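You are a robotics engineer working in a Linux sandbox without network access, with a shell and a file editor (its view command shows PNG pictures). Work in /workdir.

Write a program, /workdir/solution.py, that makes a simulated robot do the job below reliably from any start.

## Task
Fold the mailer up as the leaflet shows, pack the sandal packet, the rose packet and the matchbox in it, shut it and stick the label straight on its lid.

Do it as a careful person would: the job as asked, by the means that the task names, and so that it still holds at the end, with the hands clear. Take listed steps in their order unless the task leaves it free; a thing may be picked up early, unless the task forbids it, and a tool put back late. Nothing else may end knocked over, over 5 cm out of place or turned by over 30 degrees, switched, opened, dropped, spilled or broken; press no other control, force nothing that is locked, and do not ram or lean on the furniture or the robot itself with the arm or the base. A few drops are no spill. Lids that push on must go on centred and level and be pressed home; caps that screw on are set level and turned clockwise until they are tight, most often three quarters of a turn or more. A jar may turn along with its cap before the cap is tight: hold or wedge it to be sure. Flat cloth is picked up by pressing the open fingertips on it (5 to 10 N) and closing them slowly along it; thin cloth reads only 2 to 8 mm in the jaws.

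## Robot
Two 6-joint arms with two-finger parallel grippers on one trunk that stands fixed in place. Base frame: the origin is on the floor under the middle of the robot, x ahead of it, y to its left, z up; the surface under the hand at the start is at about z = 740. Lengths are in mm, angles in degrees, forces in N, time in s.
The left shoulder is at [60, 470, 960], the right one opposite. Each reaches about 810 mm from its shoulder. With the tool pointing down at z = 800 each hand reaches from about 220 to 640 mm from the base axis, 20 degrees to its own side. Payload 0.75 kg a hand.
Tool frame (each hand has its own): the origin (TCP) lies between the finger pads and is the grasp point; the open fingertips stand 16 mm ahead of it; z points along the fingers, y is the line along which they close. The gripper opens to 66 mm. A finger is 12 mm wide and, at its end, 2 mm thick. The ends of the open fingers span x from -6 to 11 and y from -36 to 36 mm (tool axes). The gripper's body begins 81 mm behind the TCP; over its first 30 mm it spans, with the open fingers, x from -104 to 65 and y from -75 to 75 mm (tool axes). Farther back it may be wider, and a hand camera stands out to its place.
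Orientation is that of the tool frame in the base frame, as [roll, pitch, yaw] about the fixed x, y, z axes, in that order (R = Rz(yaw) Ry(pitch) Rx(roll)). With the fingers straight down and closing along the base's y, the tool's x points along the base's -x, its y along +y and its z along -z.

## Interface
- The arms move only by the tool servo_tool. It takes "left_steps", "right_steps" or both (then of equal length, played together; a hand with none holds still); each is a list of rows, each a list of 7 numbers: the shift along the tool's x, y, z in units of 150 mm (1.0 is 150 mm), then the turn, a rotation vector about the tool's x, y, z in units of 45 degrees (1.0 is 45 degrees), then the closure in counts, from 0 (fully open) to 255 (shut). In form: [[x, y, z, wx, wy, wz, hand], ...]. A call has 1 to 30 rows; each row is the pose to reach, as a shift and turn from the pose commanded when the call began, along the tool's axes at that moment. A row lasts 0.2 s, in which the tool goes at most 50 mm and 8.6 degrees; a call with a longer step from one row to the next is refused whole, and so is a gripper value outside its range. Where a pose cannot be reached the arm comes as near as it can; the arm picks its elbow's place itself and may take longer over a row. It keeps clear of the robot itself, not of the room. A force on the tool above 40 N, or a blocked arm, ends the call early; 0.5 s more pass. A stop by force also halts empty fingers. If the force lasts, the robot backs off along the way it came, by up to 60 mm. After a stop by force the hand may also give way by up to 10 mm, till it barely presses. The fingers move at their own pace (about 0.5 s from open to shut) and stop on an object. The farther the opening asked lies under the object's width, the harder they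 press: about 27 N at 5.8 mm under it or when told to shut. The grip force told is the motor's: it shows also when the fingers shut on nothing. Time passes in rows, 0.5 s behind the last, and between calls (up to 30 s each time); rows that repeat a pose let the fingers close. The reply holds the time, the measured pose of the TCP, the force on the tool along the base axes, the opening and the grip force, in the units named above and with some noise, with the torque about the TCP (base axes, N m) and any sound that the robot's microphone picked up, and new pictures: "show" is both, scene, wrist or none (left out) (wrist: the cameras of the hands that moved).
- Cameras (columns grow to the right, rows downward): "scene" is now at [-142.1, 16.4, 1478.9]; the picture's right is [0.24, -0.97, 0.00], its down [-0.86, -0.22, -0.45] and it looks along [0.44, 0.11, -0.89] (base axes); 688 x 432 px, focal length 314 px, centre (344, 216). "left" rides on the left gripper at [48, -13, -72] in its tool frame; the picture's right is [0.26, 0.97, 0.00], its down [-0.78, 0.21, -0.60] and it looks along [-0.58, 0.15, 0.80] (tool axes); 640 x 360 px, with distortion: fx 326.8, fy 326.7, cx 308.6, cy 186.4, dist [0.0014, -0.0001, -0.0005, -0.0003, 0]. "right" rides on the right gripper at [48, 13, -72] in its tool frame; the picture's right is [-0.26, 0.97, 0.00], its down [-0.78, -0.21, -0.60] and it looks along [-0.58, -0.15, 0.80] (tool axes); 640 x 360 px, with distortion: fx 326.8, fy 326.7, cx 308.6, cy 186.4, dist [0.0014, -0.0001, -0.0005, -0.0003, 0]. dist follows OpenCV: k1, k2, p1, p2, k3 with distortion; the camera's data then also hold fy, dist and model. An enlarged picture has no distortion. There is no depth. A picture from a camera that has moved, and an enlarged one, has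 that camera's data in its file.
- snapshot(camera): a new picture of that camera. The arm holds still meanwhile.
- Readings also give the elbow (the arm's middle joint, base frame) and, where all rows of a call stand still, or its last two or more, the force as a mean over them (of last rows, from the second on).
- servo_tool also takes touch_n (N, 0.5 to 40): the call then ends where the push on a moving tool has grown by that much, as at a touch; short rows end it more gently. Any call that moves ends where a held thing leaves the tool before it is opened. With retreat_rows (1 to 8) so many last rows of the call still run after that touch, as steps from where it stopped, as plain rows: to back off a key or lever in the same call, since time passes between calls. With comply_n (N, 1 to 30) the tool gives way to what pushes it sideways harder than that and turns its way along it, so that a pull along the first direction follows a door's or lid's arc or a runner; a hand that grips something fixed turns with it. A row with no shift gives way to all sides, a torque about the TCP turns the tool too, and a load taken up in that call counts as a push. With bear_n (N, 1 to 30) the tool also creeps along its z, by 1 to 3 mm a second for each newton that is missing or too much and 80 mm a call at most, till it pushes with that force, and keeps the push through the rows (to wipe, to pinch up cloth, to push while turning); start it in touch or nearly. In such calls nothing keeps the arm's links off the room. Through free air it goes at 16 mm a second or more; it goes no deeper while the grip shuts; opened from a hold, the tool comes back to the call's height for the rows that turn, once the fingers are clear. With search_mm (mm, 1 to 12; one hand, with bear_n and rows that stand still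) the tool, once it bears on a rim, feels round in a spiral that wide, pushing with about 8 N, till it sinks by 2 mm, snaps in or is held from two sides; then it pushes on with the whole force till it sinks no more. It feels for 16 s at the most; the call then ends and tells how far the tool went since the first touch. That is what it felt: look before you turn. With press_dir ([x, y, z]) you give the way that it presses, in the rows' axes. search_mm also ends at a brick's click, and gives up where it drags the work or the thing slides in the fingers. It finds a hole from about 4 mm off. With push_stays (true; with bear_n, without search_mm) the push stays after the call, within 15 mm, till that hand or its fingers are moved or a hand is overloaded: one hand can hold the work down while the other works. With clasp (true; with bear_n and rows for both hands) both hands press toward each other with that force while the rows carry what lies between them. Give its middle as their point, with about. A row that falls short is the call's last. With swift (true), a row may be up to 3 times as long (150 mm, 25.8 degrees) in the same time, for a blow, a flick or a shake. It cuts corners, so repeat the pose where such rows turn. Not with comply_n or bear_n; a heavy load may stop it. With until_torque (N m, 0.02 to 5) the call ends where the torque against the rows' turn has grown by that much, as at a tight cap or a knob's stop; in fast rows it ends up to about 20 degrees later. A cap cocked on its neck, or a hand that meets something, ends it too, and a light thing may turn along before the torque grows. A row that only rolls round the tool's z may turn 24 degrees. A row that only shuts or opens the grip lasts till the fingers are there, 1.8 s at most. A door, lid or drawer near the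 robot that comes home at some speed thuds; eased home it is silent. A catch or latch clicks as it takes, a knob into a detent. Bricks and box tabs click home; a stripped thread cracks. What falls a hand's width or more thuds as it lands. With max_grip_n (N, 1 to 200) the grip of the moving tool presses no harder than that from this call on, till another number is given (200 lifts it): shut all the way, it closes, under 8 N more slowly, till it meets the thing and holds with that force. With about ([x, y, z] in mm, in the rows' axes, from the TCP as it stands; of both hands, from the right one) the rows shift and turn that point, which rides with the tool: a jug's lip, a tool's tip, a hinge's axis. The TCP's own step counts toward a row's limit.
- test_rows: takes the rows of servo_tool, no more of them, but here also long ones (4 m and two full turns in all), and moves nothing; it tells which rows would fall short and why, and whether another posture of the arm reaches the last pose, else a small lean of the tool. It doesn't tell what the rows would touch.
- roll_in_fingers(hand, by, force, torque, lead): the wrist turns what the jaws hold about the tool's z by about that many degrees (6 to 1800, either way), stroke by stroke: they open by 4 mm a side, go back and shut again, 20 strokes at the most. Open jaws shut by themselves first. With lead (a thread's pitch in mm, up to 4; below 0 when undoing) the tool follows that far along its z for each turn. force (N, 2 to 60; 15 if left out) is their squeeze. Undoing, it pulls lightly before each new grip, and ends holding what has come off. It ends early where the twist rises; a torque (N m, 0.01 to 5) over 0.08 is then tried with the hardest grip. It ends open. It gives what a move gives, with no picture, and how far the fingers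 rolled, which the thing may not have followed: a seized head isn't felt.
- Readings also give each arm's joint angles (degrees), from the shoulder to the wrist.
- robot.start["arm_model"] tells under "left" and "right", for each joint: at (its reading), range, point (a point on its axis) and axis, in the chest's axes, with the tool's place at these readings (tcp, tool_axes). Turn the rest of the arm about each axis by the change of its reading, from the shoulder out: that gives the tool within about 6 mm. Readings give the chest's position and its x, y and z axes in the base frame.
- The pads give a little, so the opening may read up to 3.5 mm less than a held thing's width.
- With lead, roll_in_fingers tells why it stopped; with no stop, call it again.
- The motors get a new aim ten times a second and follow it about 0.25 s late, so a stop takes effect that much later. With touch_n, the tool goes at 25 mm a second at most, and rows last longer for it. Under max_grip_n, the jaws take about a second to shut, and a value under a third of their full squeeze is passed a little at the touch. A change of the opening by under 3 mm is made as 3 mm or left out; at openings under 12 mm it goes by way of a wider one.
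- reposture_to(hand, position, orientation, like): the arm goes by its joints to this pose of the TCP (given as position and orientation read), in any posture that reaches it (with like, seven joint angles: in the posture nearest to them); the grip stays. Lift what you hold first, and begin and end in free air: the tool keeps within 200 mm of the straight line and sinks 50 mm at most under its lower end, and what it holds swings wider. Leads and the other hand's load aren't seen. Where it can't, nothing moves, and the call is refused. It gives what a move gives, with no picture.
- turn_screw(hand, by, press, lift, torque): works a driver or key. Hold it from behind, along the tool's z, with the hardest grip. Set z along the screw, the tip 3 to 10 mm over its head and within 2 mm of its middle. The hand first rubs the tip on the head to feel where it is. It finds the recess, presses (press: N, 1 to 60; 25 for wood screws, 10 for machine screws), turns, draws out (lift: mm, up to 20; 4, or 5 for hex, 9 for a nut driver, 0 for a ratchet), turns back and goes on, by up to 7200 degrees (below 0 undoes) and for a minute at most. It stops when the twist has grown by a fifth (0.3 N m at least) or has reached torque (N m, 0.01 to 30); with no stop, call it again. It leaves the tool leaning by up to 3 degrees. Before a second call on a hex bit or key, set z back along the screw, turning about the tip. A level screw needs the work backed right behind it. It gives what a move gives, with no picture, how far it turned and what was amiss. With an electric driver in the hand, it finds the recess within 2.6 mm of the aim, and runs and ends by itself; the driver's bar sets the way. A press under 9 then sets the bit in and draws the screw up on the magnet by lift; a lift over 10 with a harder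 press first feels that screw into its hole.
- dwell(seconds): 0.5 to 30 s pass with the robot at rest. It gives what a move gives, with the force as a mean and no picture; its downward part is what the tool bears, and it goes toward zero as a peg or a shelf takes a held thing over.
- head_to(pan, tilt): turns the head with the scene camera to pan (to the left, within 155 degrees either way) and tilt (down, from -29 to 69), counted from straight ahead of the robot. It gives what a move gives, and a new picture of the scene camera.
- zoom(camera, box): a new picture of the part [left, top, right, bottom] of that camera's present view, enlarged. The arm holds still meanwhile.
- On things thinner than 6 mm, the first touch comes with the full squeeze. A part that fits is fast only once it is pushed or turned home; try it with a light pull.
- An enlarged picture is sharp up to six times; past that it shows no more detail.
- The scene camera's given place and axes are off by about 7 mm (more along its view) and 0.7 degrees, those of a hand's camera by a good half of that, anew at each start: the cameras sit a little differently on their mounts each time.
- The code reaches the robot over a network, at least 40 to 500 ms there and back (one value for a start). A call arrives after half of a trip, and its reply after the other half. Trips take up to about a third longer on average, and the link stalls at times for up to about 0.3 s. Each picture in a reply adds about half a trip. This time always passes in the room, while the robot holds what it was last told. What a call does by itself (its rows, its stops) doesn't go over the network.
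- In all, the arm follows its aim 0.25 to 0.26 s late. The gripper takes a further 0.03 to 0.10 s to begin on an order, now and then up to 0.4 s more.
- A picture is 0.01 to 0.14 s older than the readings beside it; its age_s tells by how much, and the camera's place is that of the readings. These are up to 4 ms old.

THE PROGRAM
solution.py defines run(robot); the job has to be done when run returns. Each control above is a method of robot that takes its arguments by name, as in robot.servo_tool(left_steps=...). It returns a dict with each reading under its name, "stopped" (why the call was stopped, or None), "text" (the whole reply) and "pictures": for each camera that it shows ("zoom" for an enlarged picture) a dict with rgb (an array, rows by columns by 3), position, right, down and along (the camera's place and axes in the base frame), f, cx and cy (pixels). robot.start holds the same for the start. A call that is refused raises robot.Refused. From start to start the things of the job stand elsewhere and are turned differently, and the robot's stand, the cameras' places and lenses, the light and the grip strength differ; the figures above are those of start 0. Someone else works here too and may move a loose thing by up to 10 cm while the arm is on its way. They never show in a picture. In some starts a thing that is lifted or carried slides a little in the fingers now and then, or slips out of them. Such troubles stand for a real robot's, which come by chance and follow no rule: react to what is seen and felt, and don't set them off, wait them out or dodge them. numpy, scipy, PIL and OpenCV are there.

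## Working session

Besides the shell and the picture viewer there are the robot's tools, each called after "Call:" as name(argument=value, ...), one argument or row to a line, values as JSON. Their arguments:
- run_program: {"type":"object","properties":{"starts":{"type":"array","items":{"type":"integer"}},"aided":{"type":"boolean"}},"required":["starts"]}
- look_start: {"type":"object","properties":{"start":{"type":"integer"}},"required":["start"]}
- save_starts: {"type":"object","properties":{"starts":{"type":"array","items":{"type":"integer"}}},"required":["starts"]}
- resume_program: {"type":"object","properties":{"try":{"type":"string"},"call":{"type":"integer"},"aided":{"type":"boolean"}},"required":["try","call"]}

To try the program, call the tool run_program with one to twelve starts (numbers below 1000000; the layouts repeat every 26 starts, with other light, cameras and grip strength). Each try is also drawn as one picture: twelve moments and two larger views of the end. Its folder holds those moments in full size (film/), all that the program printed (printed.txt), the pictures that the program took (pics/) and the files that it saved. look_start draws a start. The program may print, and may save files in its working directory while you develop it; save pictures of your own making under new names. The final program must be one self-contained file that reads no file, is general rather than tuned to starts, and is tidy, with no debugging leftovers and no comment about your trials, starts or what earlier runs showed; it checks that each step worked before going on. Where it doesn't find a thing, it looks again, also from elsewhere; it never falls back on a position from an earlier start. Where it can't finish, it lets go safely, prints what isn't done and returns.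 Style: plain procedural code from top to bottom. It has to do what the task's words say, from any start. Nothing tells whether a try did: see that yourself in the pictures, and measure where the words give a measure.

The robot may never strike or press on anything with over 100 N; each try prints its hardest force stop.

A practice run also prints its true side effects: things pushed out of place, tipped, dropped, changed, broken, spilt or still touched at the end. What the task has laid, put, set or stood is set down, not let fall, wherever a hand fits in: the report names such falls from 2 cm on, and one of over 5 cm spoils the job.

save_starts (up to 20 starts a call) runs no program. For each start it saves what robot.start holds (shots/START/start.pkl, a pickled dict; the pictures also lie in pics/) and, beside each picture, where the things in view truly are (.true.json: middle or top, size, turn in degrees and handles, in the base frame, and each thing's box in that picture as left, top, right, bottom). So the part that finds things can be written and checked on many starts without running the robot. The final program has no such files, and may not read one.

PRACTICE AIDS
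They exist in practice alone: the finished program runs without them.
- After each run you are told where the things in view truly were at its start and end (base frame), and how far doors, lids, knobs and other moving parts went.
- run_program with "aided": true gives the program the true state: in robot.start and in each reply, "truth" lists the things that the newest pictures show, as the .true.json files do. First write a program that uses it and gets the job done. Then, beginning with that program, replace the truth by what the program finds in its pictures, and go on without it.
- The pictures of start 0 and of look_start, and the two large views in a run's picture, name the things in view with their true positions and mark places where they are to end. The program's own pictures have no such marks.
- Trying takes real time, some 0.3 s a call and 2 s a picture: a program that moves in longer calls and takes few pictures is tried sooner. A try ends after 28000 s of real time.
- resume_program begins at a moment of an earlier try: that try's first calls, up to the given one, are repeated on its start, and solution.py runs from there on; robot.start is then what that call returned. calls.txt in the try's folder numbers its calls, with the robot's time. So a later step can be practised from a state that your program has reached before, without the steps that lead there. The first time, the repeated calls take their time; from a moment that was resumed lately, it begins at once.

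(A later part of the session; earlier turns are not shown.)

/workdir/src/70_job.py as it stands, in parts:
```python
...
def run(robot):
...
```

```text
truly, at the start (base frame, mm): mailer middle [365.0, 45.0, 741.0], turned -108.0 degrees; sandal packet middle [401.0, -292.0, 751.0], turned -110.0 degrees; mailer inside top [368.0, 44.0, 742.0], turned -108.0 degrees; rose packet middle [527.0, -187.0, 751.0], turned -82.0 degrees; matchbox middle [507.0, -274.0, 748.0], turned 158.0 degrees; label middle [520.0, 212.0, 815.0], turned -70.0 degrees; mailer front wall middle [294.0, 68.0, 741.0], turned to 0.0 degrees (shut 90.0, open 0.0); mailer left outer wall middle [399.0, 149.0, 741.0], turned to -0.0 degrees (shut 90.0, open 0.0); mailer left front ear middle [328.0, 168.0, 741.0], turned to -0.0 degrees (shut 90.0, open 0.0); mailer back wall middle [436.0, 21.0, 741.0], turned to -0.0 degrees (shut 90.0, open 0.0); green pot middle [330.0, -360.0, 762.0], turned -90.0 degrees; mailer right outer wall middle [330.0, -60.0, 741.0], turned to -0.0 degrees (shut 90.0, open 0.0); mailer right front ear middle [262.0, -32.0, 741.0], turned to -0.0 degrees (shut 90.0, open 0.0); mailer left wall top middle [407.0, 174.0, 741.0], turned to -0.0 degrees (shut 90.0, open 0.0); mailer left back ear middle [467.0, 122.0, 741.0], turned to 0.0 degrees (shut 90.0, open 0.0); long divider middle [515.0, -359.0, 761.0], turned 0.0 degrees
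truly, at the end (base frame, mm): mailer middle [412.0, -8.0, 741.0], turned -89.0 degrees; label middle [416.0, -24.0, 789.0], turned -88.0 degrees; purple pot middle [330.0, -436.0, 762.0], turned -90.0 degrees; green pot middle [330.0, -360.0, 762.0], turned -90.0 degrees; red pot middle [330.0, -512.0, 762.0], turned -90.0 degrees; yellow pot middle [330.0, -588.0, 762.0], turned -90.0 degrees; short divider middle [515.0, -395.0, 761.0], turned 0.0 degrees; short divider middle [515.0, -431.0, 761.0], turned 0.0 degrees; long divider middle [515.0, -359.0, 761.0], turned 0.0 degrees; gift box middle [515.0, -590.0, 777.0], turned -90.0 degrees; brass burner middle [395.0, -710.0, 768.0], turned -90.0 degrees; label feeder middle [560.0, 227.0, 777.0], turned -70.0 degrees; mailer right wall top middle [414.0, -92.0, 789.0], turned to 89.1 degrees (shut 90.0, open 0.0); mailer right front ear middle [385.0, -93.0, 764.0], turned to 89.4 degrees (shut 90.0, open 0.0); mailer left wall top middle [410.0, 75.0, 789.0], turned to 87.5 degrees (shut 90.0, open 0.0); mailer right outer wall middle [414.0, -94.0, 765.0], turned to 89.4 degrees (shut 90.0, open 0.0)
truly, parts that move: mailer front wall turns from 90 (shut) to 0 (open) degrees: 0 at the start, -6.5 to 133.3 on the way, 89.4 at the end; mailer left outer wall turns from 90 (shut) to 0 (open) degrees: -0 at the start, -0.7 to 93.9 on the way, 89.4 at the end; mailer left front ear turns from 90 (shut) to 0 (open) degrees: -0 at the start, -0 to 140.4 on the way, 89.4 at the end; mailer back wall turns from 90 (shut) to 0 (open) degrees: -0 at the start, -0 to 100.5 on the way, 91.1 at the end; mailer right outer wall turns from 90 (shut) to 0 (open) degrees: -0 at the start, -0.2 to 93.1 on the way, 89.4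 at the end; mailer right front ear turns from 90 (shut) to 0 (open) degrees: -0 at the start, -1.4 to 138.3 on the way, 89.4 at the end; mailer left wall top turns from 90 (shut) to 0 (open) degrees: -0 at the start, -0 to 94.5 on the way, 87.5 at the end; mailer left back ear turns from 90 (shut) to 0 (open) degrees: 0 at the start, -0.3 to 146.7 on the way, 89.4 at the end
The mailer is folded, packed, shut and labelled.

start 102: the program ran to its end; ended at 1183 s after 431 calls; force stops 0; side effects: none; picture: runs/082_start102/film.png
truly, at the start (base frame, mm): mailer middle [342.0, 25.0, 741.0], turned -106.0 degrees; sandal packet middle [346.0, -201.0, 751.0], turned 8.0 degrees; mailer inside top [345.0, 24.0, 742.0], turned -106.0 degrees; rose packet middle [484.0, -230.0, 751.0], turned -3.0 degrees; matchbox middle [591.0, -184.0, 748.0], turned -176.0 degrees; label middle [455.0, 322.0, 815.0], turned -103.0 degrees; mailer left outer wall middle [373.0, 131.0, 741.0], turned to -0.0 degrees (shut 90.0, open 0.0); mailer left front ear middle [301.0, 147.0, 741.0], turned to -0.0 degrees (shut 90.0, open 0.0); mailer left wall top middle [380.0, 156.0, 741.0], turned to -0.0 degrees (shut 90.0, open 0.0); mailer front wall middle [270.0, 46.0, 741.0], turned to 0.0 degrees (shut 90.0, open 0.0); mailer left inner wall middle [387.0, 181.0, 741.0], turned to 0.0 degrees (shut 90.0, open 0.0); mailer left back ear middle [442.0, 106.0, 741.0], turned to 0.0 degrees (shut 90.0, open 0.0); mailer back wall middle [414.0, 4.0, 741.0], turned to -0.0 degrees (shut 90.0, open 0.0); mailer right inner wall middle [296.0, -130.0, 741.0], turned to 0.0 degrees (shut 90.0, open 0.0); mailer right wall top middle [303.0, -106.0, 741.0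], turned to -0.0 degrees (shut 90.0, open 0.0); mailer right outer wall middle [311.0, -80.0, 741.0], turned to -0.0 degrees (shut 90.0, open 0.0)
truly, at the end (base frame, mm): mailer middle [415.0, 3.0, 741.0], turned -88.0 degrees; label middle [418.0, -15.0, 789.0], turned -88.0 degrees; purple pot middle [280.0, -386.0, 762.0], turned -90.0 degrees; red pot middle [280.0, -462.0, 762.0], turned -90.0 degrees; green pot middle [280.0, -310.0, 762.0], turned -90.0 degrees; yellow pot middle [280.0, -538.0, 762.0], turned -90.0 degrees; short divider middle [465.0, -381.0, 761.0], turned 0.0 degrees; short divider middle [465.0, -345.0, 761.0], turned 0.0 degrees; long divider middle [465.0, -309.0, 761.0], turned 0.0 degrees; gift box middle [465.0, -540.0, 777.0], turned -90.0 degrees; label feeder middle [496.0, 312.0, 777.0], turned -103.0 degrees; brass burner middle [345.0, -660.0, 768.0], turned -90.0 degrees; mailer left wall top middle [412.0, 87.0, 789.0], turned to 87.8 degrees (shut 90.0, open 0.0); mailer right wall top middle [417.0, -81.0, 789.0], turned to 89.2 degrees (shut 90.0, open 0.0); mailer left front ear middle [383.0, 86.0, 764.0], turned to 89.4 degrees (shut 90.0, open 0.0); mailer right front ear middle [388.0, -82.0, 764.0], turned to 89.4 degrees (shut 90.0, open 0.0)
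truly, parts that move: mailer left outer wall turns from 90 (shut) to 0 (open) degrees: -0 at the start, -0.6 to 94.5 on the way, 89.4 at the end; mailer left front ear turns from 90 (shut) to 0 (open) degrees: -0 at the start, -0 to 140.7 on the way, 89.4 at the end; mailer left wall top turns from 90 (shut) to 0 (open) degrees: -0 at the start, -0 to 98.7 on the way, 87.8 at the end; mailer front wall turns from 90 (shut) to 0 (open) degrees: 0 at the start, -5.7 to 131.3 on the way, 89.3 at the end; mailer left inner wall turns from 90 (shut) to 0 (open) degrees: 0 at the start, -0.1 to 102.9 on the way, 91.3 at the end; mailer left back ear turns from 90 (shut) to 0 (open) degrees: 0 at the start, -0.3 to 148.3 on the way, 89.4 at the end; mailer back wall turns from 90 (shut) to 0 (open) degrees: -0 at the start, -0 to 100.9 on the way, 91.2 at the end; mailer right inner wall turns from 90 (shut) to 0 (open) degrees: 0 at the start, 0 to 99 on the way, 90 at the end
The mailer is folded, packed, shut and labelled.

start 103: the program ran to its end; ended at 1341 s after 471 calls; force stops 0; side effects: none; picture: runs/082_start103/film.png
truly, at the start (base frame, mm): mailer middle [285.0, -38.0, 741.0], turned -95.0 degrees; sandal packet middle [535.0, -176.0, 751.0], turned -136.0 degrees; mailer inside top [289.0, -39.0, 742.0], turned -95.0 degrees; rose packet middle [392.0, -228.0, 751.0], turned -119.0 degrees; matchbox middle [534.0, -264.0, 748.0], turned 166.0 degrees; label middle [436.0, 224.0, 815.0], turned -72.0 degrees; long divider middle [465.0, -359.0, 761.0], turned 0.0 degrees; short divider middle [465.0, -395.0, 761.0], turned 0.0 degrees; short divider middle [465.0, -431.0, 761.0], turned 0.0 degrees; mailer left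 back ear middle [367.0, 61.0, 741.0], turned to 0.0 degrees (shut 90.0, open 0.0); mailer left outer wall middle [294.0, 71.0, 741.0], turned to -0.0 degrees (shut 90.0, open 0.0); mailer left wall top middle [296.0, 98.0, 741.0], turned to -0.0 degrees (shut 90.0, open 0.0); mailer back wall middle [360.0, -45.0, 741.0], turned to -0.0 degrees (shut 90.0, open 0.0); mailer left lid wing middle [443.0, 44.0, 741.0], turned to 0.0 degrees (shut 90.0, open 0.0); mailer left inner wall middle [299.0, 123.0, 741.0], turned to 0.0 degrees (shut 90.0, open 0.0); green pot middle [280.0, -360.0, 762.0], turned -90.0 degrees
truly, at the end (base frame, mm): mailer middle [418.0, -9.0, 741.0], turned -89.0 degrees; label middle [423.0, -25.0, 789.0], turned -89.0 degrees; purple pot middle [280.0, -436.0, 762.0], turned -90.0 degrees; green pot middle [280.0, -360.0, 762.0], turned -90.0 degrees; red pot middle [280.0, -512.0, 762.0], turned -90.0 degrees; yellow pot middle [280.0, -588.0, 762.0], turned -90.0 degrees; short divider middle [465.0, -431.0, 761.0], turned 0.0 degrees; short divider middle [465.0, -395.0, 761.0], turned 0.0 degrees; long divider middle [465.0, -359.0, 761.0], turned 0.0 degrees; gift box middle [465.0, -590.0, 777.0], turned -90.0 degrees; label feeder middle [477.0, 238.0, 777.0], turned -72.0 degrees; brass burner middle [345.0, -710.0, 768.0], turned -90.0 degrees; mailer right wall top middle [419.0, -93.0, 789.0], turned to 89.3 degrees (shut 90.0, open 0.0); mailer left wall top middle [417.0, 75.0, 789.0], turned to 87.5 degrees (shut 90.0, open 0.0); mailer right front ear middle [390.0, -93.0, 764.0], turned to 89.4 degrees (shut 90.0, open 0.0); mailer right outer wall middle [419.0, -95.0, 765.0], turned to 89.4 degrees (shut 90.0, open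 0.0)
truly, parts that move: mailer left back ear turns from 90 (shut) to 0 (open) degrees: 0 at the start, 0 to 148.7 on the way, 89.4 at the end; mailer left outer wall turns from 90 (shut) to 0 (open) degrees: -0 at the start, -0.7 to 99.2 on the way, 89.4 at the end; mailer left wall top turns from 90 (shut) to 0 (open) degrees: -0 at the start, -0 to 89.5 on the way, 87.5 at the end; mailer back wall turns from 90 (shut) to 0 (open) degrees: -0 at the start, -0 to 100.4 on the way, 90.9 at the end; mailer left lid wing turns from 90 (shut) to 0 (open) degrees: 0 at the start, 0 to 153.9 on the way, 91.3 at the end; mailer left inner wall turns from 90 (shut) to 0 (open) degrees: 0 at the start, -0.1 to 105.2 on the way, 91.6 at the end; mailer right inner wall turns from 90 (shut) to 0 (open) degrees: 0 at the start, 0 to 98 on the way, 89.8 at the end; mailer left front ear turns from 90 (shut) to 0 (open) degrees: -0 at the start, -0 to 142.1 on the way, 89.4 at the end
The mailer is folded, packed, shut and labelled.
```

```bash
cd /workdir; cmp solution.py dev/bak/final_082.py && echo same; ls runs | grep '^082'; ls runs/082_start83; ls runs/082_start83/pics | tail -8; cat dev/tile.py; for s in 83 95; do echo == $s; cat runs/082_start$s/printed.txt; grep -n -i -E "stop|force|thud" runs/082_start$s/calls.txt | head -20; done
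```

```text
same
082_start102
082_start103
082_start78
082_start81
082_start82
082_start83
082_start86
082_start87
082_start90
082_start91
082_start92
082_start95
calls.txt
film
film.png
pics
printed.txt
solution.py
484_left.json
484_left.png
521_zoom.json
521_zoom.png
522_zoom.json
522_zoom.png
523_zoom.json
523_zoom.png
import sys, cv2, numpy as np
# tile.py out cols scale files...
out,cols,sc=sys.argv[1],int(sys.argv[2]),float(sys.argv[3])
ims=[]
for f in sys.argv[4:]:
    im=cv2.imread(f); im=cv2.resize(im,None,fx=sc,fy=sc,interpolation=cv2.INTER_AREA if sc<1 else cv2.INTER_CUBIC)
    cv2.putText(im,f.split('/')[-1][:-4],(4,14),0,.5,(0,255,255),1); ims.append(im)
H=max(i.shape[0] for i in ims);W=max(i.shape[1] for i in ims)
ims=[cv2.copyMakeBorder(i,0,H-i.shape[0],0,W-i.shape[1],0) for i in ims]
while len(ims)%cols: ims.append(ims[0]*0)
cv2.imwrite(out,np.vstack([np.hstack(ims[i:i+cols]) for i in range(0,len(ims),cols)]))
== 83
The mailer is folded, packed, shut and labelled.
== 95
The mailer is folded, packed, shut and labelled.
```

```bash
cd /workdir; head -5 runs/082_start83/calls.txt; wc -l runs/082_start83/calls.txt; ls runs/082_start83/film; cut -c1-200 runs/082_start83/calls.txt | tail -5; F=""; for s in 78 81 82 83 86 87 90 91 92 95 102 103; do F="$F $(ls runs/082_start$s/pics/*zoom.png | tail -1)"; done; echo $F; python3 dev/tile.py /tmp/t.png 4 0.6 $F
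```

```text
1 2.5 s servo_tool
2 3.7 s head_to
3 3.9 s zoom
4 4.6 s zoom
5 9.0 s servo_tool
468 runs/082_start83/calls.txt
00_0s.png
01_47s.png
02_99s.png
03_145s.png
04_205s.png
05_284s.png
06_405s.png
07_568s.png
08_777s.png
09_910s.png
10_1069s.png
11_1213s.png
464 1208.1 s servo_tool
465 1212.0 s servo_tool
466 1212.1 s zoom
467 1212.4 s zoom
468 1212.6 s zoom
runs/082_start78/pics/525_zoom.png runs/082_start81/pics/500_zoom.png runs/082_start82/pics/588_zoom.png runs/082_start83/pics/523_zoom.png runs/082_start86/pics/518_zoom.png runs/082_start87/pics/512_zoom.png runs/082_start90/pics/506_zoom.png runs/082_start91/pics/505_zoom.png runs/082_start92/pics/507_zoom.png runs/082_start95/pics/509_zoom.png runs/082_start102/pics/484_zoom.png runs/082_start103/pics/527_zoom.png
```

View /tmp/t.png

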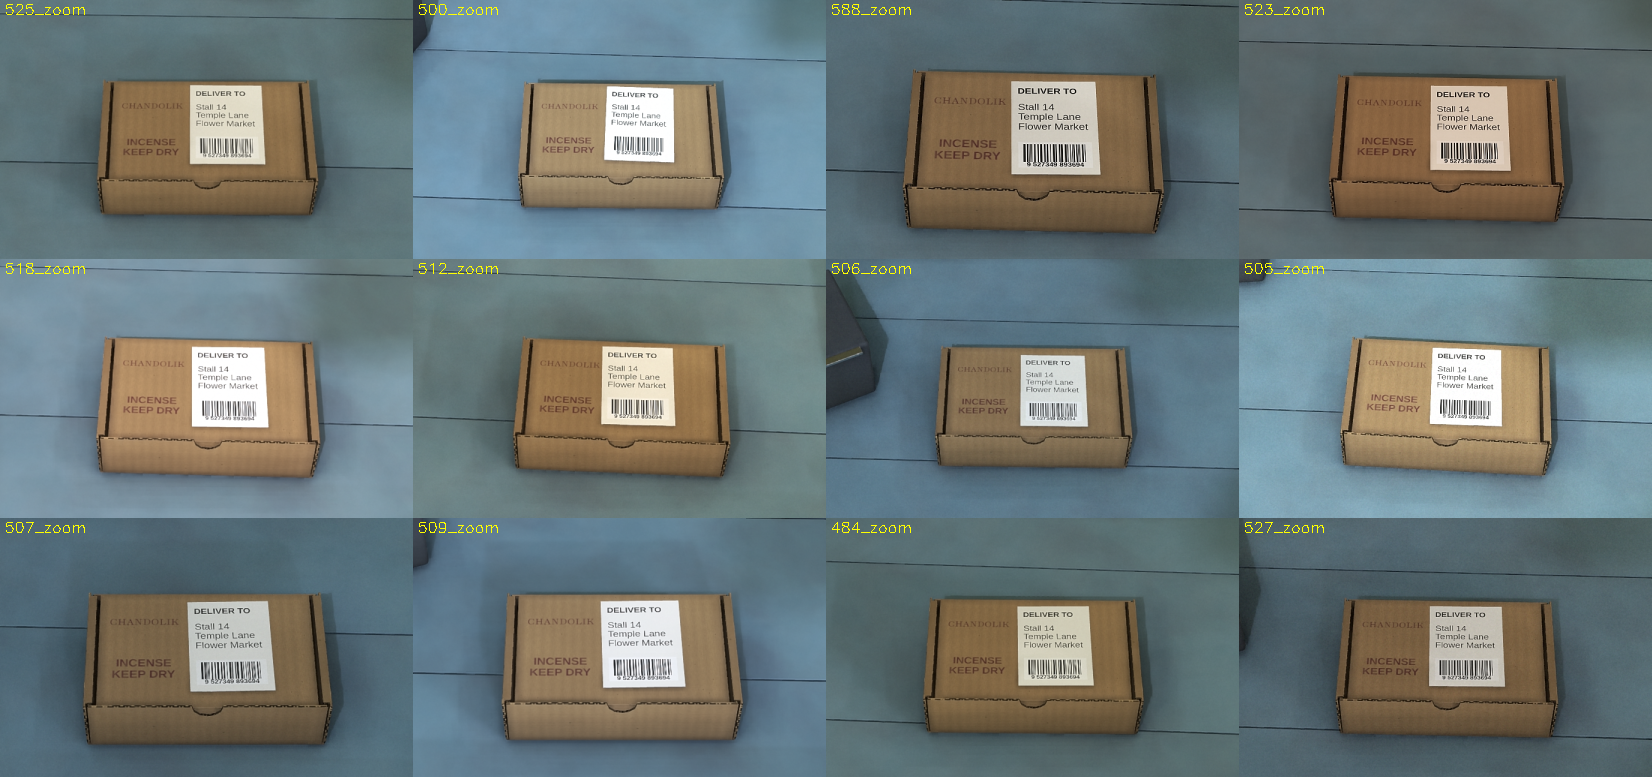

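```bash
cd /workdir; grep -n "^def " solution.py | sed -n 95,170p; sed -n '/^def run/,$p' solution.py; ls runs/082_start83/pics | grep png | tail -60 | tr '\n' ' '
```

```text
975:def is_parked(hand):
979:def park(*hands):
985:def other(hand):
991:def scene_view(points, margin=12):
995:def whole_table():
999:def hand_view(hand):
1007:def best_fit(cam, guesses, spreads):
1017:def as_they_were(names, spread):
1022:def glance(doubts, *others):
1032:def look(doubts=None):
1051:def measured(name, base, near):
1056:def sightings(name, base, near):
1069:def find_on_table(name, near=None):
1076:def find_clutter():
1096:def press(hand, x, y, R, opening, force, height=CARD):
1104:def press_floor(hand, x, y, towards, opening, force):
1108:def let_go(hand):
1114:def pry(hand, edge, out, length, mount, start, top, force):
1144:def pry_front_wall():
1150:def front_wall_grasp(floor, wall, lean=31):
1159:def raise_front_wall():
1175:def crease_back_wall():
1191:def crease_front_wall():
1205:def crease_walls():
1220:def fold_ear(hand, wall):
1237:def open_ears(hand):
1241:def fold_ears(hand):
1250:def pry_side(hand):
1256:def raise_side(hand):
1275:def release(hand, opening, away):
1283:def pinch_front_wall(hand):
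1298:def draw_back_wall(hand):
1339:def stand_walls(hand):
1356:def side_grasp(hand, height):
1360:def hold_side(hand):
1368:def side_fold(hand):
1372:def side_is_in(hand):
1376:def roll_side(hand):
1404:def seat_side(hand):
1415:def click_side(hand):
1428:def lock_side(hand):
1456:def shift_tray():
1478:def good_grasp(pose, hold, height=0.0):
1485:def can_hold(name, pose, hold, things):
1490:def holds_for(name, pose, holds):
1495:def pick(name, hold):
1519:def still_holds():
1527:def set_down(name, pose, hold, floor, slack):
1538:def find_goods(names):
1544:def berth(x, y=4):
1548:def is_packed(name):
1556:def pack(name):
1584:def work_room(pose, things):
1590:def choose_work_pose():
1599:def poses_along(route):
1603:def plan_route():
1618:def gap(things, name, pose):
1622:def free_of_work(name, pose, margin):
1628:def free_spots(name):
1640:def pressing_axes(hand, points):
1650:def slide(tracks, force):
1667:def draw_out(name):
1683:def put_aside(name):
1703:def goods_in_the_way():
1707:def clear_the_way():
1714:def slide_mailer(goal, spots, force):
1731:def slide_blank(goal):
1740:def off_work_pose():
1744:def set_out():
1768:def on_lid(x, along, lid=HELD_LID):
1773:def hold_lid(hand):
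1785:def withdraw(hand, opening, distance):
1789:def crease_wing(hand):
1813:def turn_tuck():
1830:def corner_row(lid, tuck, lean, sideways, reach, push, wider=0.0):
1841:def take_corner():
def run(robot):
    begin(robot)
    steps = [(survey_table, "finding the things"), (fold_walls, "folding up the front and back walls and their ears"),
             (raise_sides, "raising the sides"), (lock_sides, "locking the sides"), (pack_goods, "packing the goods"),
             (shut_mailer, "shutting the lid"), (label_mailer, "sticking on the label")]
    for k, (step, _) in enumerate(steps):
        try:
            step()
        except (Failed, ValueError, robot.Refused) as trouble:
            print(f"Stopped, as {trouble}. Not done: {', '.join(what for _, what in steps[k:])}.")
            let_go_of_all()
            return
    print("The mailer is folded, packed, shut and labelled.")
035_zoom.png 036_zoom.png 037_zoom.png 038_zoom.png 039_zoom.png 040_zoom.png 041_zoom.png 042_zoom.png 043_zoom.png 044_zoom.png 047_right.png 062_zoom.png 064_right.png 079_zoom.png 092_zoom.png 093_zoom.png 094_zoom.png 095_zoom.png 107_zoom.png 108_zoom.png 109_zoom.png 110_zoom.png 125_zoom.png 141_zoom.png 179_zoom.png 200_zoom.png 220_zoom.png 235_zoom.png 249_zoom.png 263_zoom.png 277_zoom.png 283_zoom.png 291_zoom.png 296_zoom.png 317_zoom.png 340_zoom.png 351_zoom.png 352_zoom.png 354_right.png 369_zoom.png 370_zoom.png 371_zoom.png 373_right.png 387_zoom.png 388_zoom.png 389_zoom.png 391_right.png 405_zoom.png 406_zoom.png 421_zoom.png 437_zoom.png 461_zoom.png 462_zoom.png 473_zoom.png 481_zoom.png 482_zoom.png 484_left.png 521_zoom.png 522_zoom.png 523_zoom.png 
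```

View /workdir/runs/082_start83/film.png

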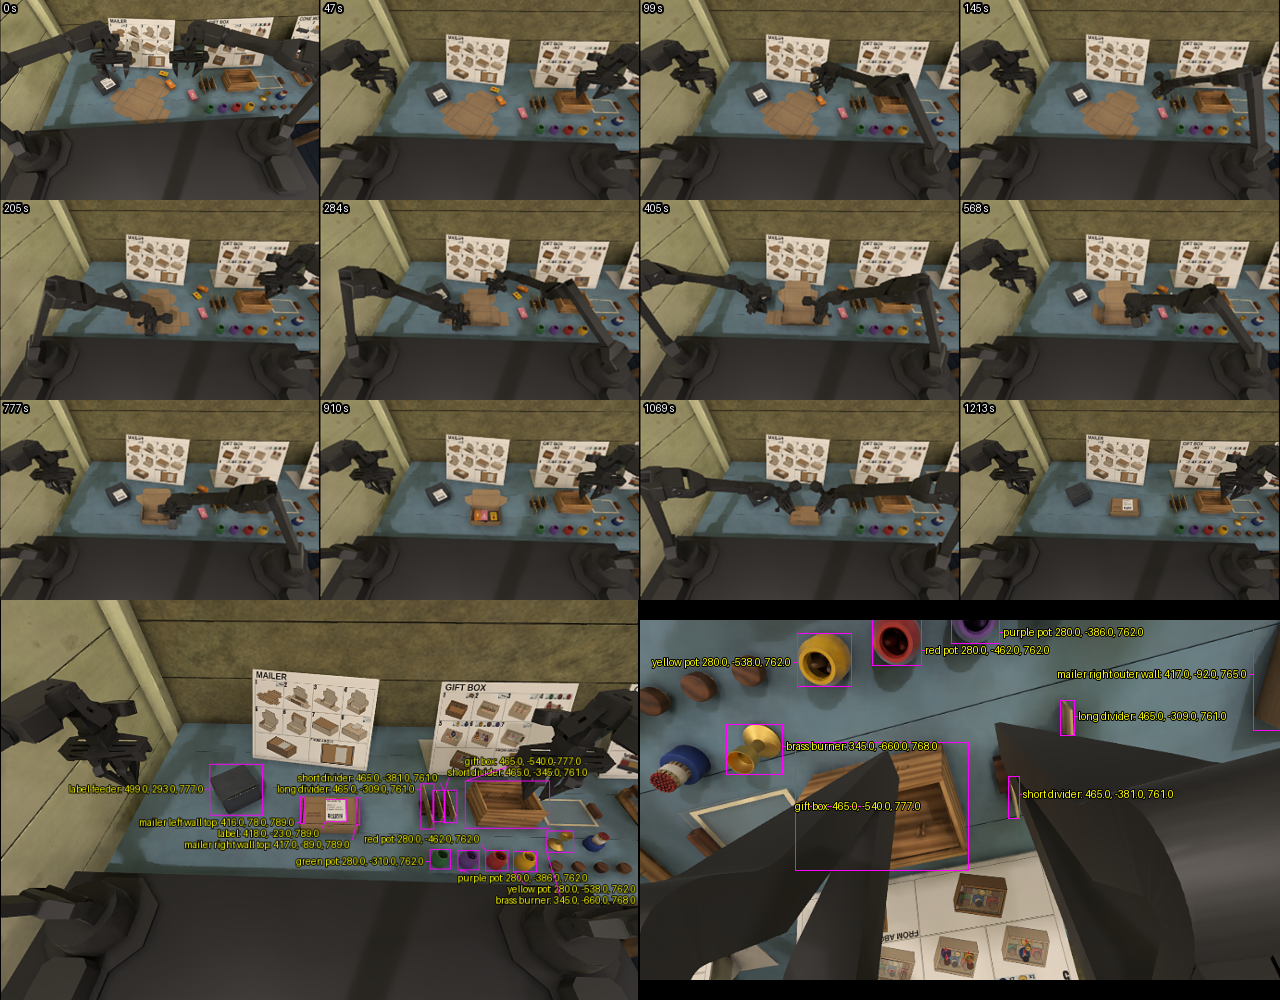

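```bash
cd /workdir; python3 - <<'E'
import glob,os,subprocess
F=[]
for s in [78,81,82,83,86,87,90,91,92,95,102,103]:
    fs=sorted(glob.glob(f'runs/082_start{s}/pics/*.png'))
    names=[os.path.basename(f)[:-4] for f in fs]
    hands=[i for i,n in enumerate(names) if not n.endswith(('zoom','scene')) and int(n[:3])>20]
    print(s,[names[i] for i in hands])
    k=hands[-2]
    F.append(fs[k+2])
subprocess.run(['python3','dev/tile.py','/tmp/t2.png','4','0.6']+F)
E
```

```text
78 ['022_right', '024_right', '027_right', '030_right', '047_right', '064_right', '341_right', '360_right', '378_right', '396_right', '488_left']
81 ['022_right', '024_right', '027_right', '030_right', '048_right', '066_right', '329_right', '347_right', '366_right', '460_left']
82 ['022_right', '024_right', '027_right', '030_right', '048_right', '065_right', '098_right', '422_right', '440_right', '458_right', '550_left']
83 ['022_right', '024_right', '027_right', '030_right', '047_right', '064_right', '354_right', '373_right', '391_right', '484_left']
86 ['022_right', '024_right', '027_right', '030_right', '048_right', '066_right', '351_right', '369_right', '388_right', '480_left']
87 ['022_right', '024_right', '025_right', '027_right', '044_right', '062_right', '337_right', '346_right', '364_right', '382_right', '474_left']
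90 ['022_right', '024_right', '027_right', '030_right', '048_right', '067_right', '340_right', '358_right', '376_right', '469_left']
91 ['022_right', '024_right', '027_right', '030_right', '313_right', '321_right', '339_right', '357_right', '374_right', '467_left']
92 ['022_right', '024_right', '025_right', '027_right', '044_right', '062_right', '338_right', '356_right', '375_right', '468_left']
95 ['022_right', '024_right', '027_right', '030_right', '047_right', '341_right', '359_right', '377_right', '471_left']
102 ['022_right', '024_right', '027_right', '030_right', '048_right', '313_right', '332_right', '351_right', '446_left']
103 ['022_right', '024_right', '027_right', '030_right', '048_right', '067_right', '356_right', '375_right', '393_right', '488_left']
```

View /tmp/t2.png

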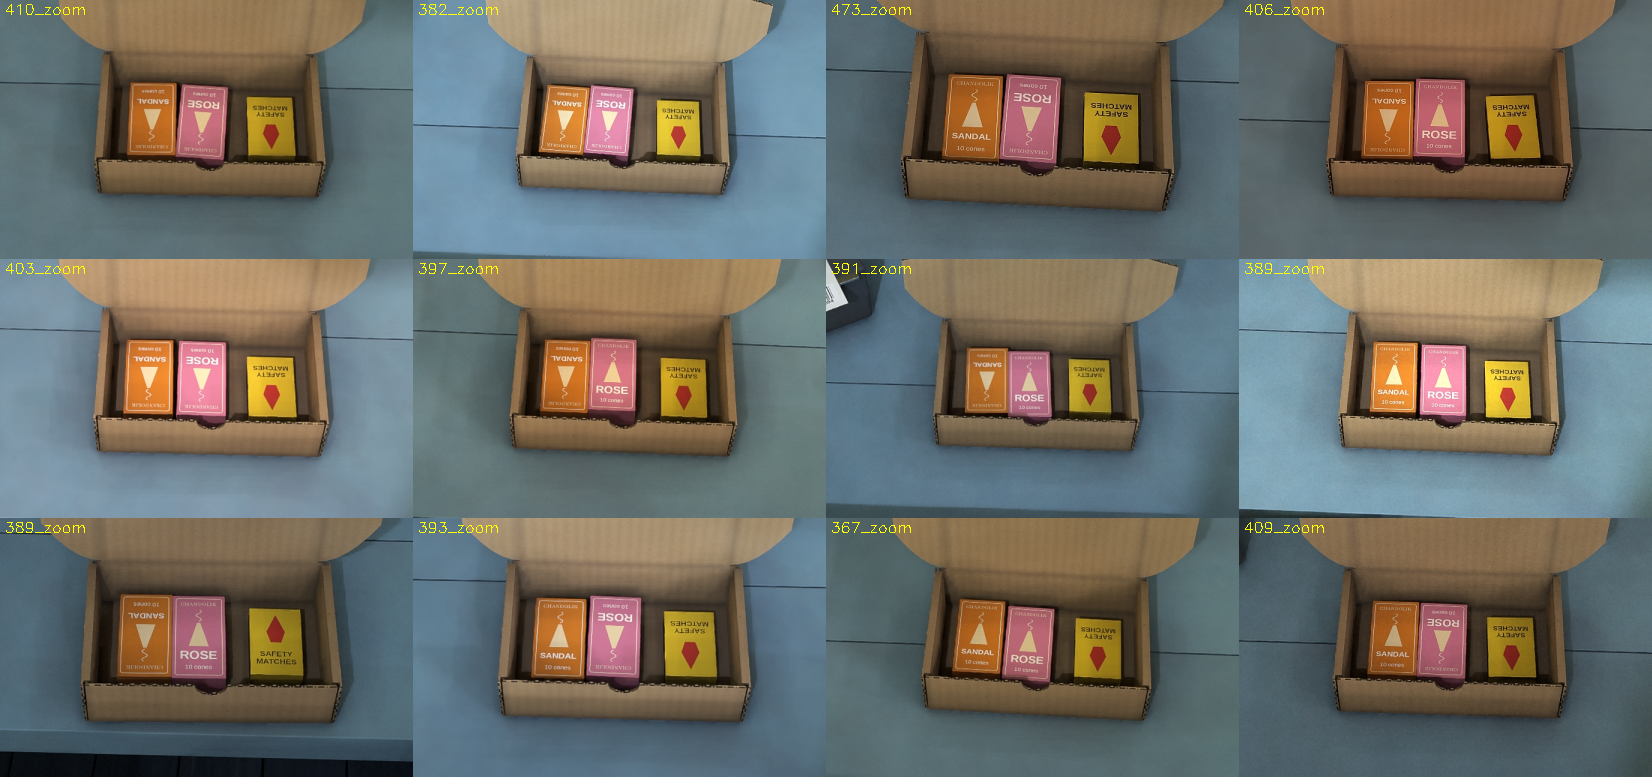

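```bash
cd /workdir; sed -n 1495,1582p solution.py; python3 - <<'E'
import glob,os,subprocess
F=[]
for s,a,b in [(78,337,380),(87,334,362),(91,310,357)]:
    fs=[f for f in sorted(glob.glob(f'runs/082_start{s}/pics/*.png')) if a<=int(os.path.basename(f)[:3])<=b]
    print(s,[os.path.basename(f) for f in fs])
    subprocess.run(['python3','dev/tile.py',f'/tmp/p{s}.png','4','0.55']+fs)
E
```

```text
def pick(name, hold):
    """Lift a good, if the hand's camera still shows it in its place. Tells whether it is in the hand."""
    pose, (width, _, height), things = S["goods"][name], GOODS[name], obstacles(name)
    joints = joints_for("right", *good_grasp(pose, hold))
    wide = next((width + more for more in (24, 20) if room_for("right", joints, width + more, things) > 4), width + 16)
    swing("right", good_grasp(pose, hold, 60), wide, max_grip_n=200)
    move("right", [good_grasp(pose, hold, height + 4)], step=12, rest=2, show="wrist")
    seen = find_thing(hand_view("right"), name, CARD / 2, pose, 0.45)
    if seen is None or np.linalg.norm(seen - pose) > 10:
        return False
    pose = pose + (seen - pose) * (0.8, 0.8, 0.5)
    trim("right")
    move("right", [good_grasp(pose, hold, height + 2)], rest=2)
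    move("right", [good_grasp(pose, hold)], step=8, rest=2)
    move("right", [good_grasp(pose, hold)], opening=0, rest=7, max_grip_n=GENTLE)
    S["held"] = opening_of("right")
    if height - 5 < S["held"] < width + 6:
        S["carrying"] = name
    else:
        move("right", [good_grasp(pose, hold)], opening=max(wide, S["held"] + 8), rest=2)
    move("right", [good_grasp(pose, hold, 6), good_grasp(pose, hold, 30)], step=10)
    return still_holds()


def still_holds():
    if S["carrying"] and S["reply"]["right_grasp_force"] < 2:
        wait(1.5)
    if opening_of("right") < S["held"] - 8:
        S["carrying"] = None
    return S["carrying"] is not None


def set_down(name, pose, hold, floor, slack):
    """Lower the held good till it stands on a floor at that height, open by some slack, and lift the hand."""
    move("right", [good_grasp(pose, hold, floor + 30)], step=10, rest=1)
    trim("right")
    move("right", [good_grasp(pose, hold, floor + 26)], rest=2)
    move("right", [good_grasp(pose, hold, floor + 1), (*good_grasp(pose, hold, floor - 0.5), -UP)], step=5, rest=2)
    S["carrying"], S["goods"][name] = None, pose
    move("right", [good_grasp(pose, hold, floor)], opening=S["held"] + slack, rest=2, max_grip_n=200)
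    move("right", [good_grasp(pose, hold, z) for z in (20, 64)], step=12)


def find_goods(names):
    park(*HANDS)
    for name in names:
        S["goods"][name] = find_on_table(name, S["goods"].get(name))


def berth(x, y=4):
    return vec(*at(x, y, 0)[:2], S["box"][2])


def is_packed(name):
    """Whether the good's colour shows inside the tray."""
    inside = place(S["box"], [(x, y, GOODS[name][2]) for x in range(-76, 77, 3) for y in range(-46, 47, 3)])
    cam = scene_view(inside)
    area = np.nansum(sample(likeness(cam["rgb"], name, dark=False), project(cam, inside))) * 9
    return area > 0.55 * GOODS[name][0] * GOODS[name][1]


def pack(name):
    """Carry a good over the tray's right side into its berth."""
    find_goods([name])
    hold = next(holds_for(name, S["goods"][name], PACKING_HOLDS), None)
    if hold is None:
        put_aside(name)
    elif pick(name, hold):
        across, sideways = BERTHS[name]
        level, leant = (0, hold[1], 0), (0, hold[1], sideways)
        swing("right", good_grasp(berth(150, -10), level, 32))
        if still_holds():
            way_in = (berth(135, -10), level), (berth(50), level), (berth(across), leant)
            move("right", [good_grasp(*stop, 58) for stop in way_in], step=25)
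        if still_holds():
            set_down(name, berth(across), leant, CARD + 0.15 * abs(sideways), 5)
    look()
    if is_packed(name):
        S["packed"].append(name)
        del S["goods"][name]


# ---------------------------------------------------------------- setting out the work

# Balls (x, y, z, radius) that the hands sweep on either side of the blank while they fold it.
HAND_ROOM = [(223, -81, 84, 14), (258, -38, 88, 22), (237, -32, 60, 20), (223, -29, 40, 14), (206, -25, 14, 9),
             (223, 40, 83, 14), (150, -80, 30, 18), (150, 82, 30, 18), (150, 30, 30, 18), (163, 184, 63, 22)]

78 ['338_zoom.png', '339_zoom.png', '341_right.png', '356_zoom.png', '357_zoom.png', '358_zoom.png', '360_right.png', '374_zoom.png', '375_zoom.png', '376_zoom.png', '378_right.png']
87 ['334_zoom.png', '335_zoom.png', '337_right.png', '339_zoom.png', '340_zoom.png', '341_zoom.png', '342_zoom.png', '343_zoom.png', '346_right.png', '360_zoom.png', '361_zoom.png', '362_zoom.png']
91 ['310_zoom.png', '311_zoom.png', '313_right.png', '315_zoom.png', '316_zoom.png', '317_zoom.png', '318_zoom.png', '319_zoom.png', '321_right.png', '334_zoom.png', '335_zoom.png', '336_zoom.png', '337_zoom.png', '339_right.png', '353_zoom.png', '354_zoom.png', '355_zoom.png', '357_right.png']
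```

View /tmp/p78.png

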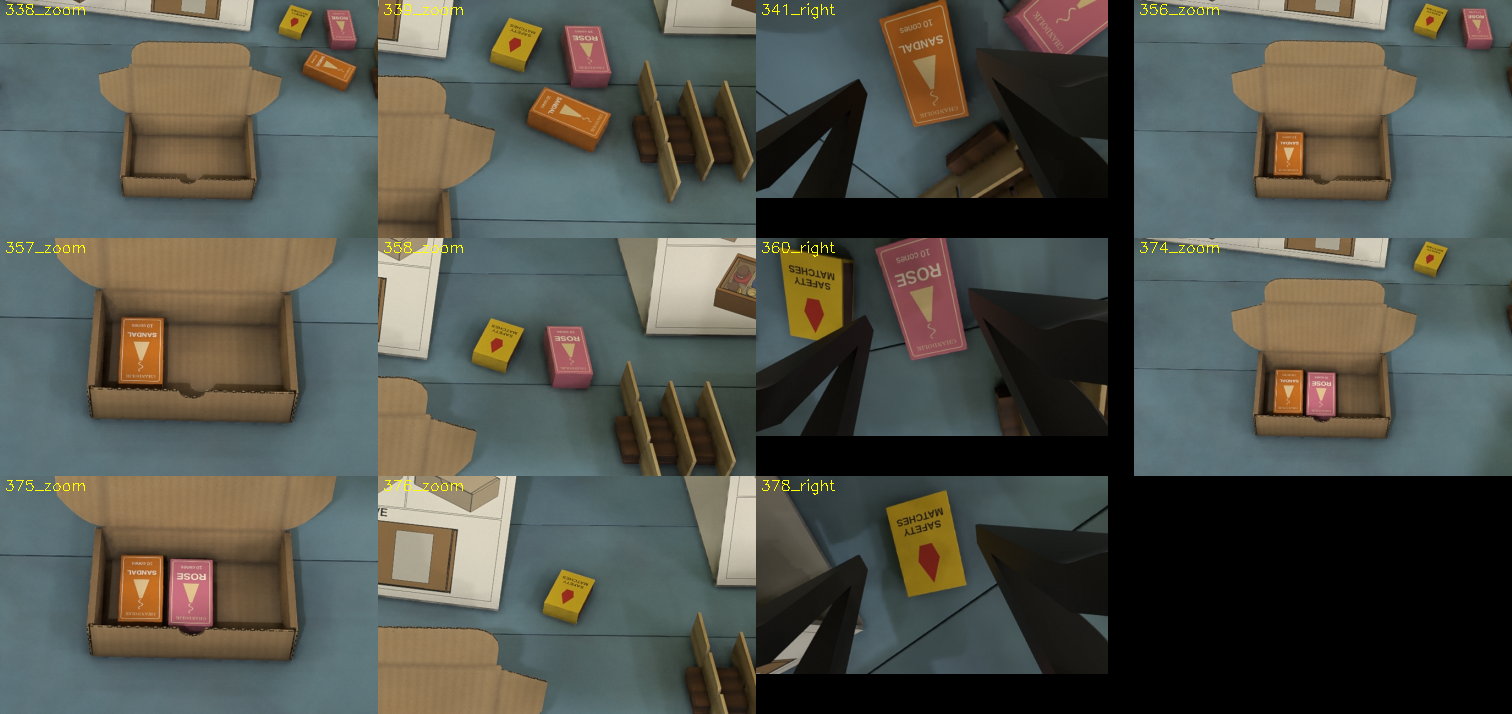

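View /tmp/p87.png

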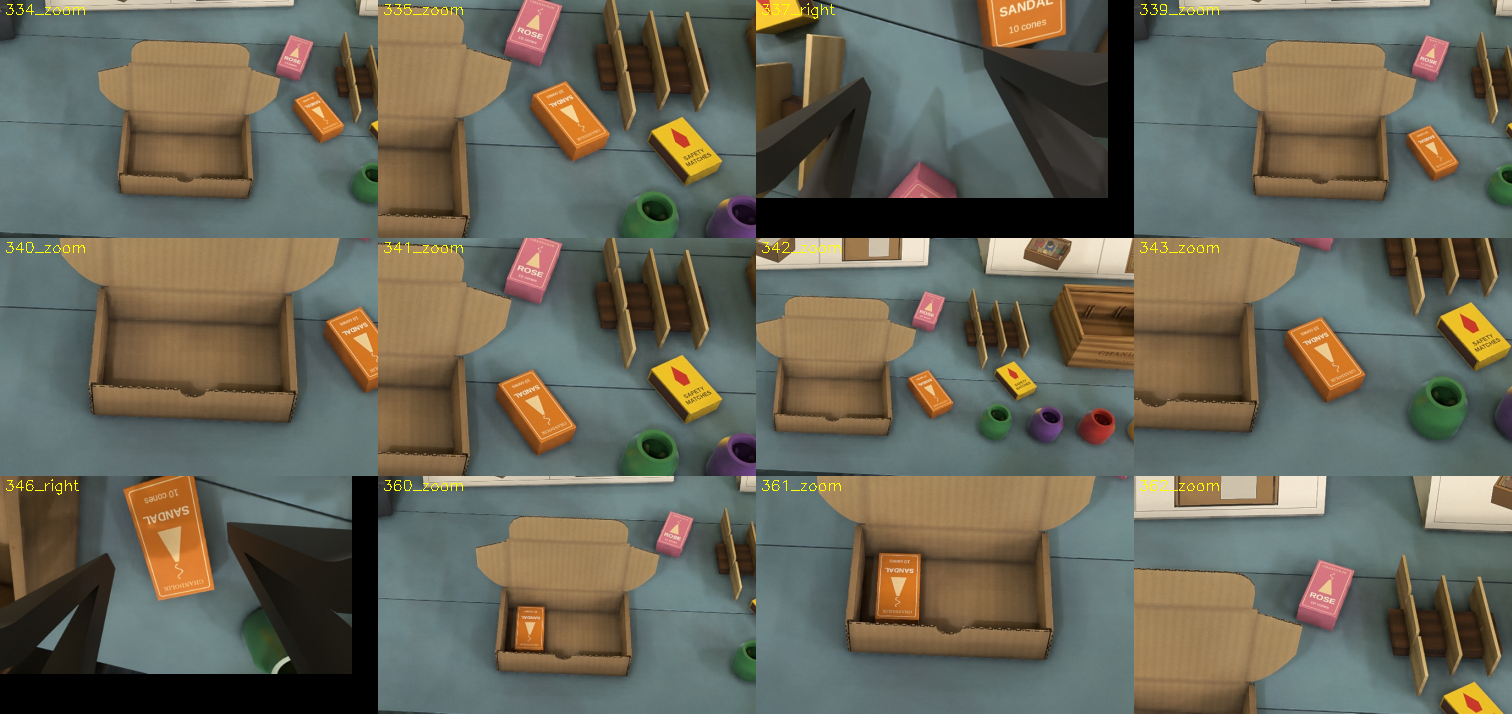

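View /tmp/p91.png

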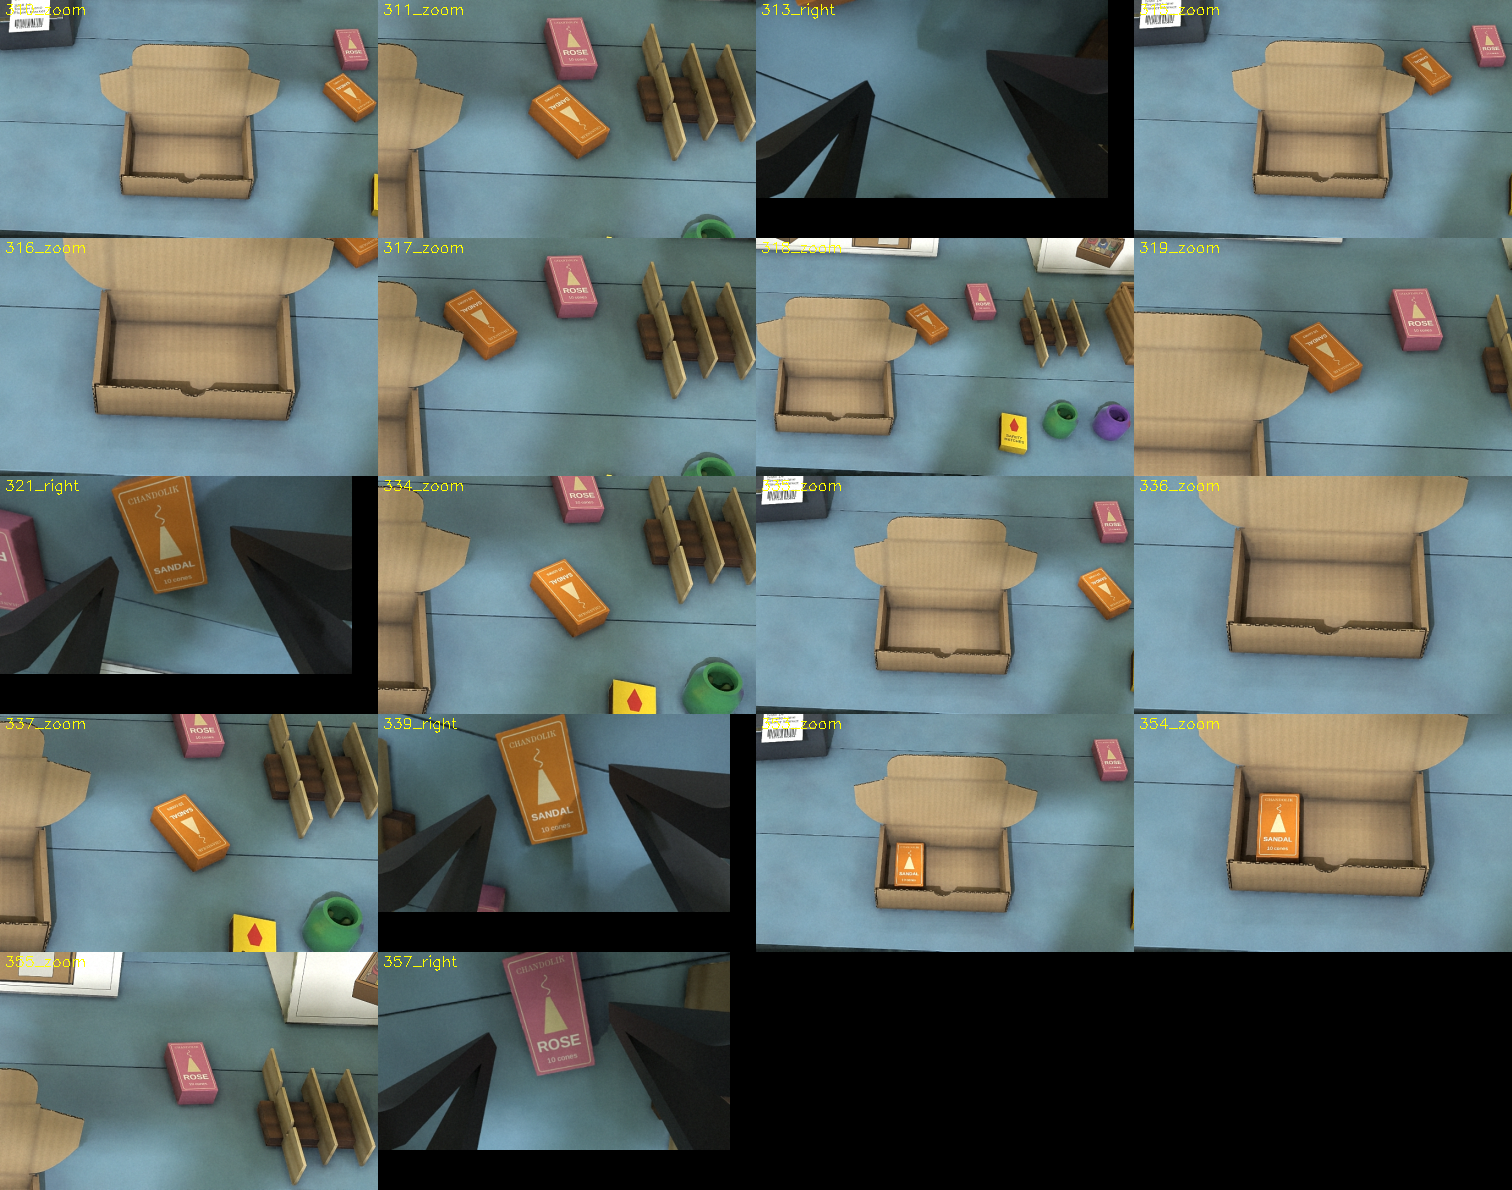

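```bash
cd /workdir; python3 - <<'E'
import glob,os,subprocess
for s,a,b in [(78,374,411)]:
    fs=[f for f in sorted(glob.glob(f'runs/082_start{s}/pics/*.png')) if a<=int(os.path.basename(f)[:3])<=b]
    print(s,[os.path.basename(f) for f in fs])
    subprocess.run(['python3','dev/tile.py',f'/tmp/p{s}.png','4','0.55']+fs)
fs=[f for f in sorted(glob.glob('runs/082_start82/pics/*.png')) if 44<=int(os.path.basename(f)[:3])<=120]
print([os.path.basename(f) for f in fs])
subprocess.run(['python3','dev/tile.py','/tmp/p82.png','4','0.5']+fs[:16])
E
cmp solution.py runs/082_start78/solution.py && echo same
```

```text
78 ['374_zoom.png', '375_zoom.png', '376_zoom.png', '378_right.png', '390_zoom.png', '391_zoom.png', '392_zoom.png', '393_zoom.png', '396_right.png', '409_zoom.png', '410_zoom.png']
['044_zoom.png', '045_zoom.png', '048_right.png', '063_zoom.png', '065_right.png', '080_zoom.png', '092_zoom.png', '093_zoom.png', '094_zoom.png', '095_zoom.png', '098_right.png', '112_zoom.png']
same
```

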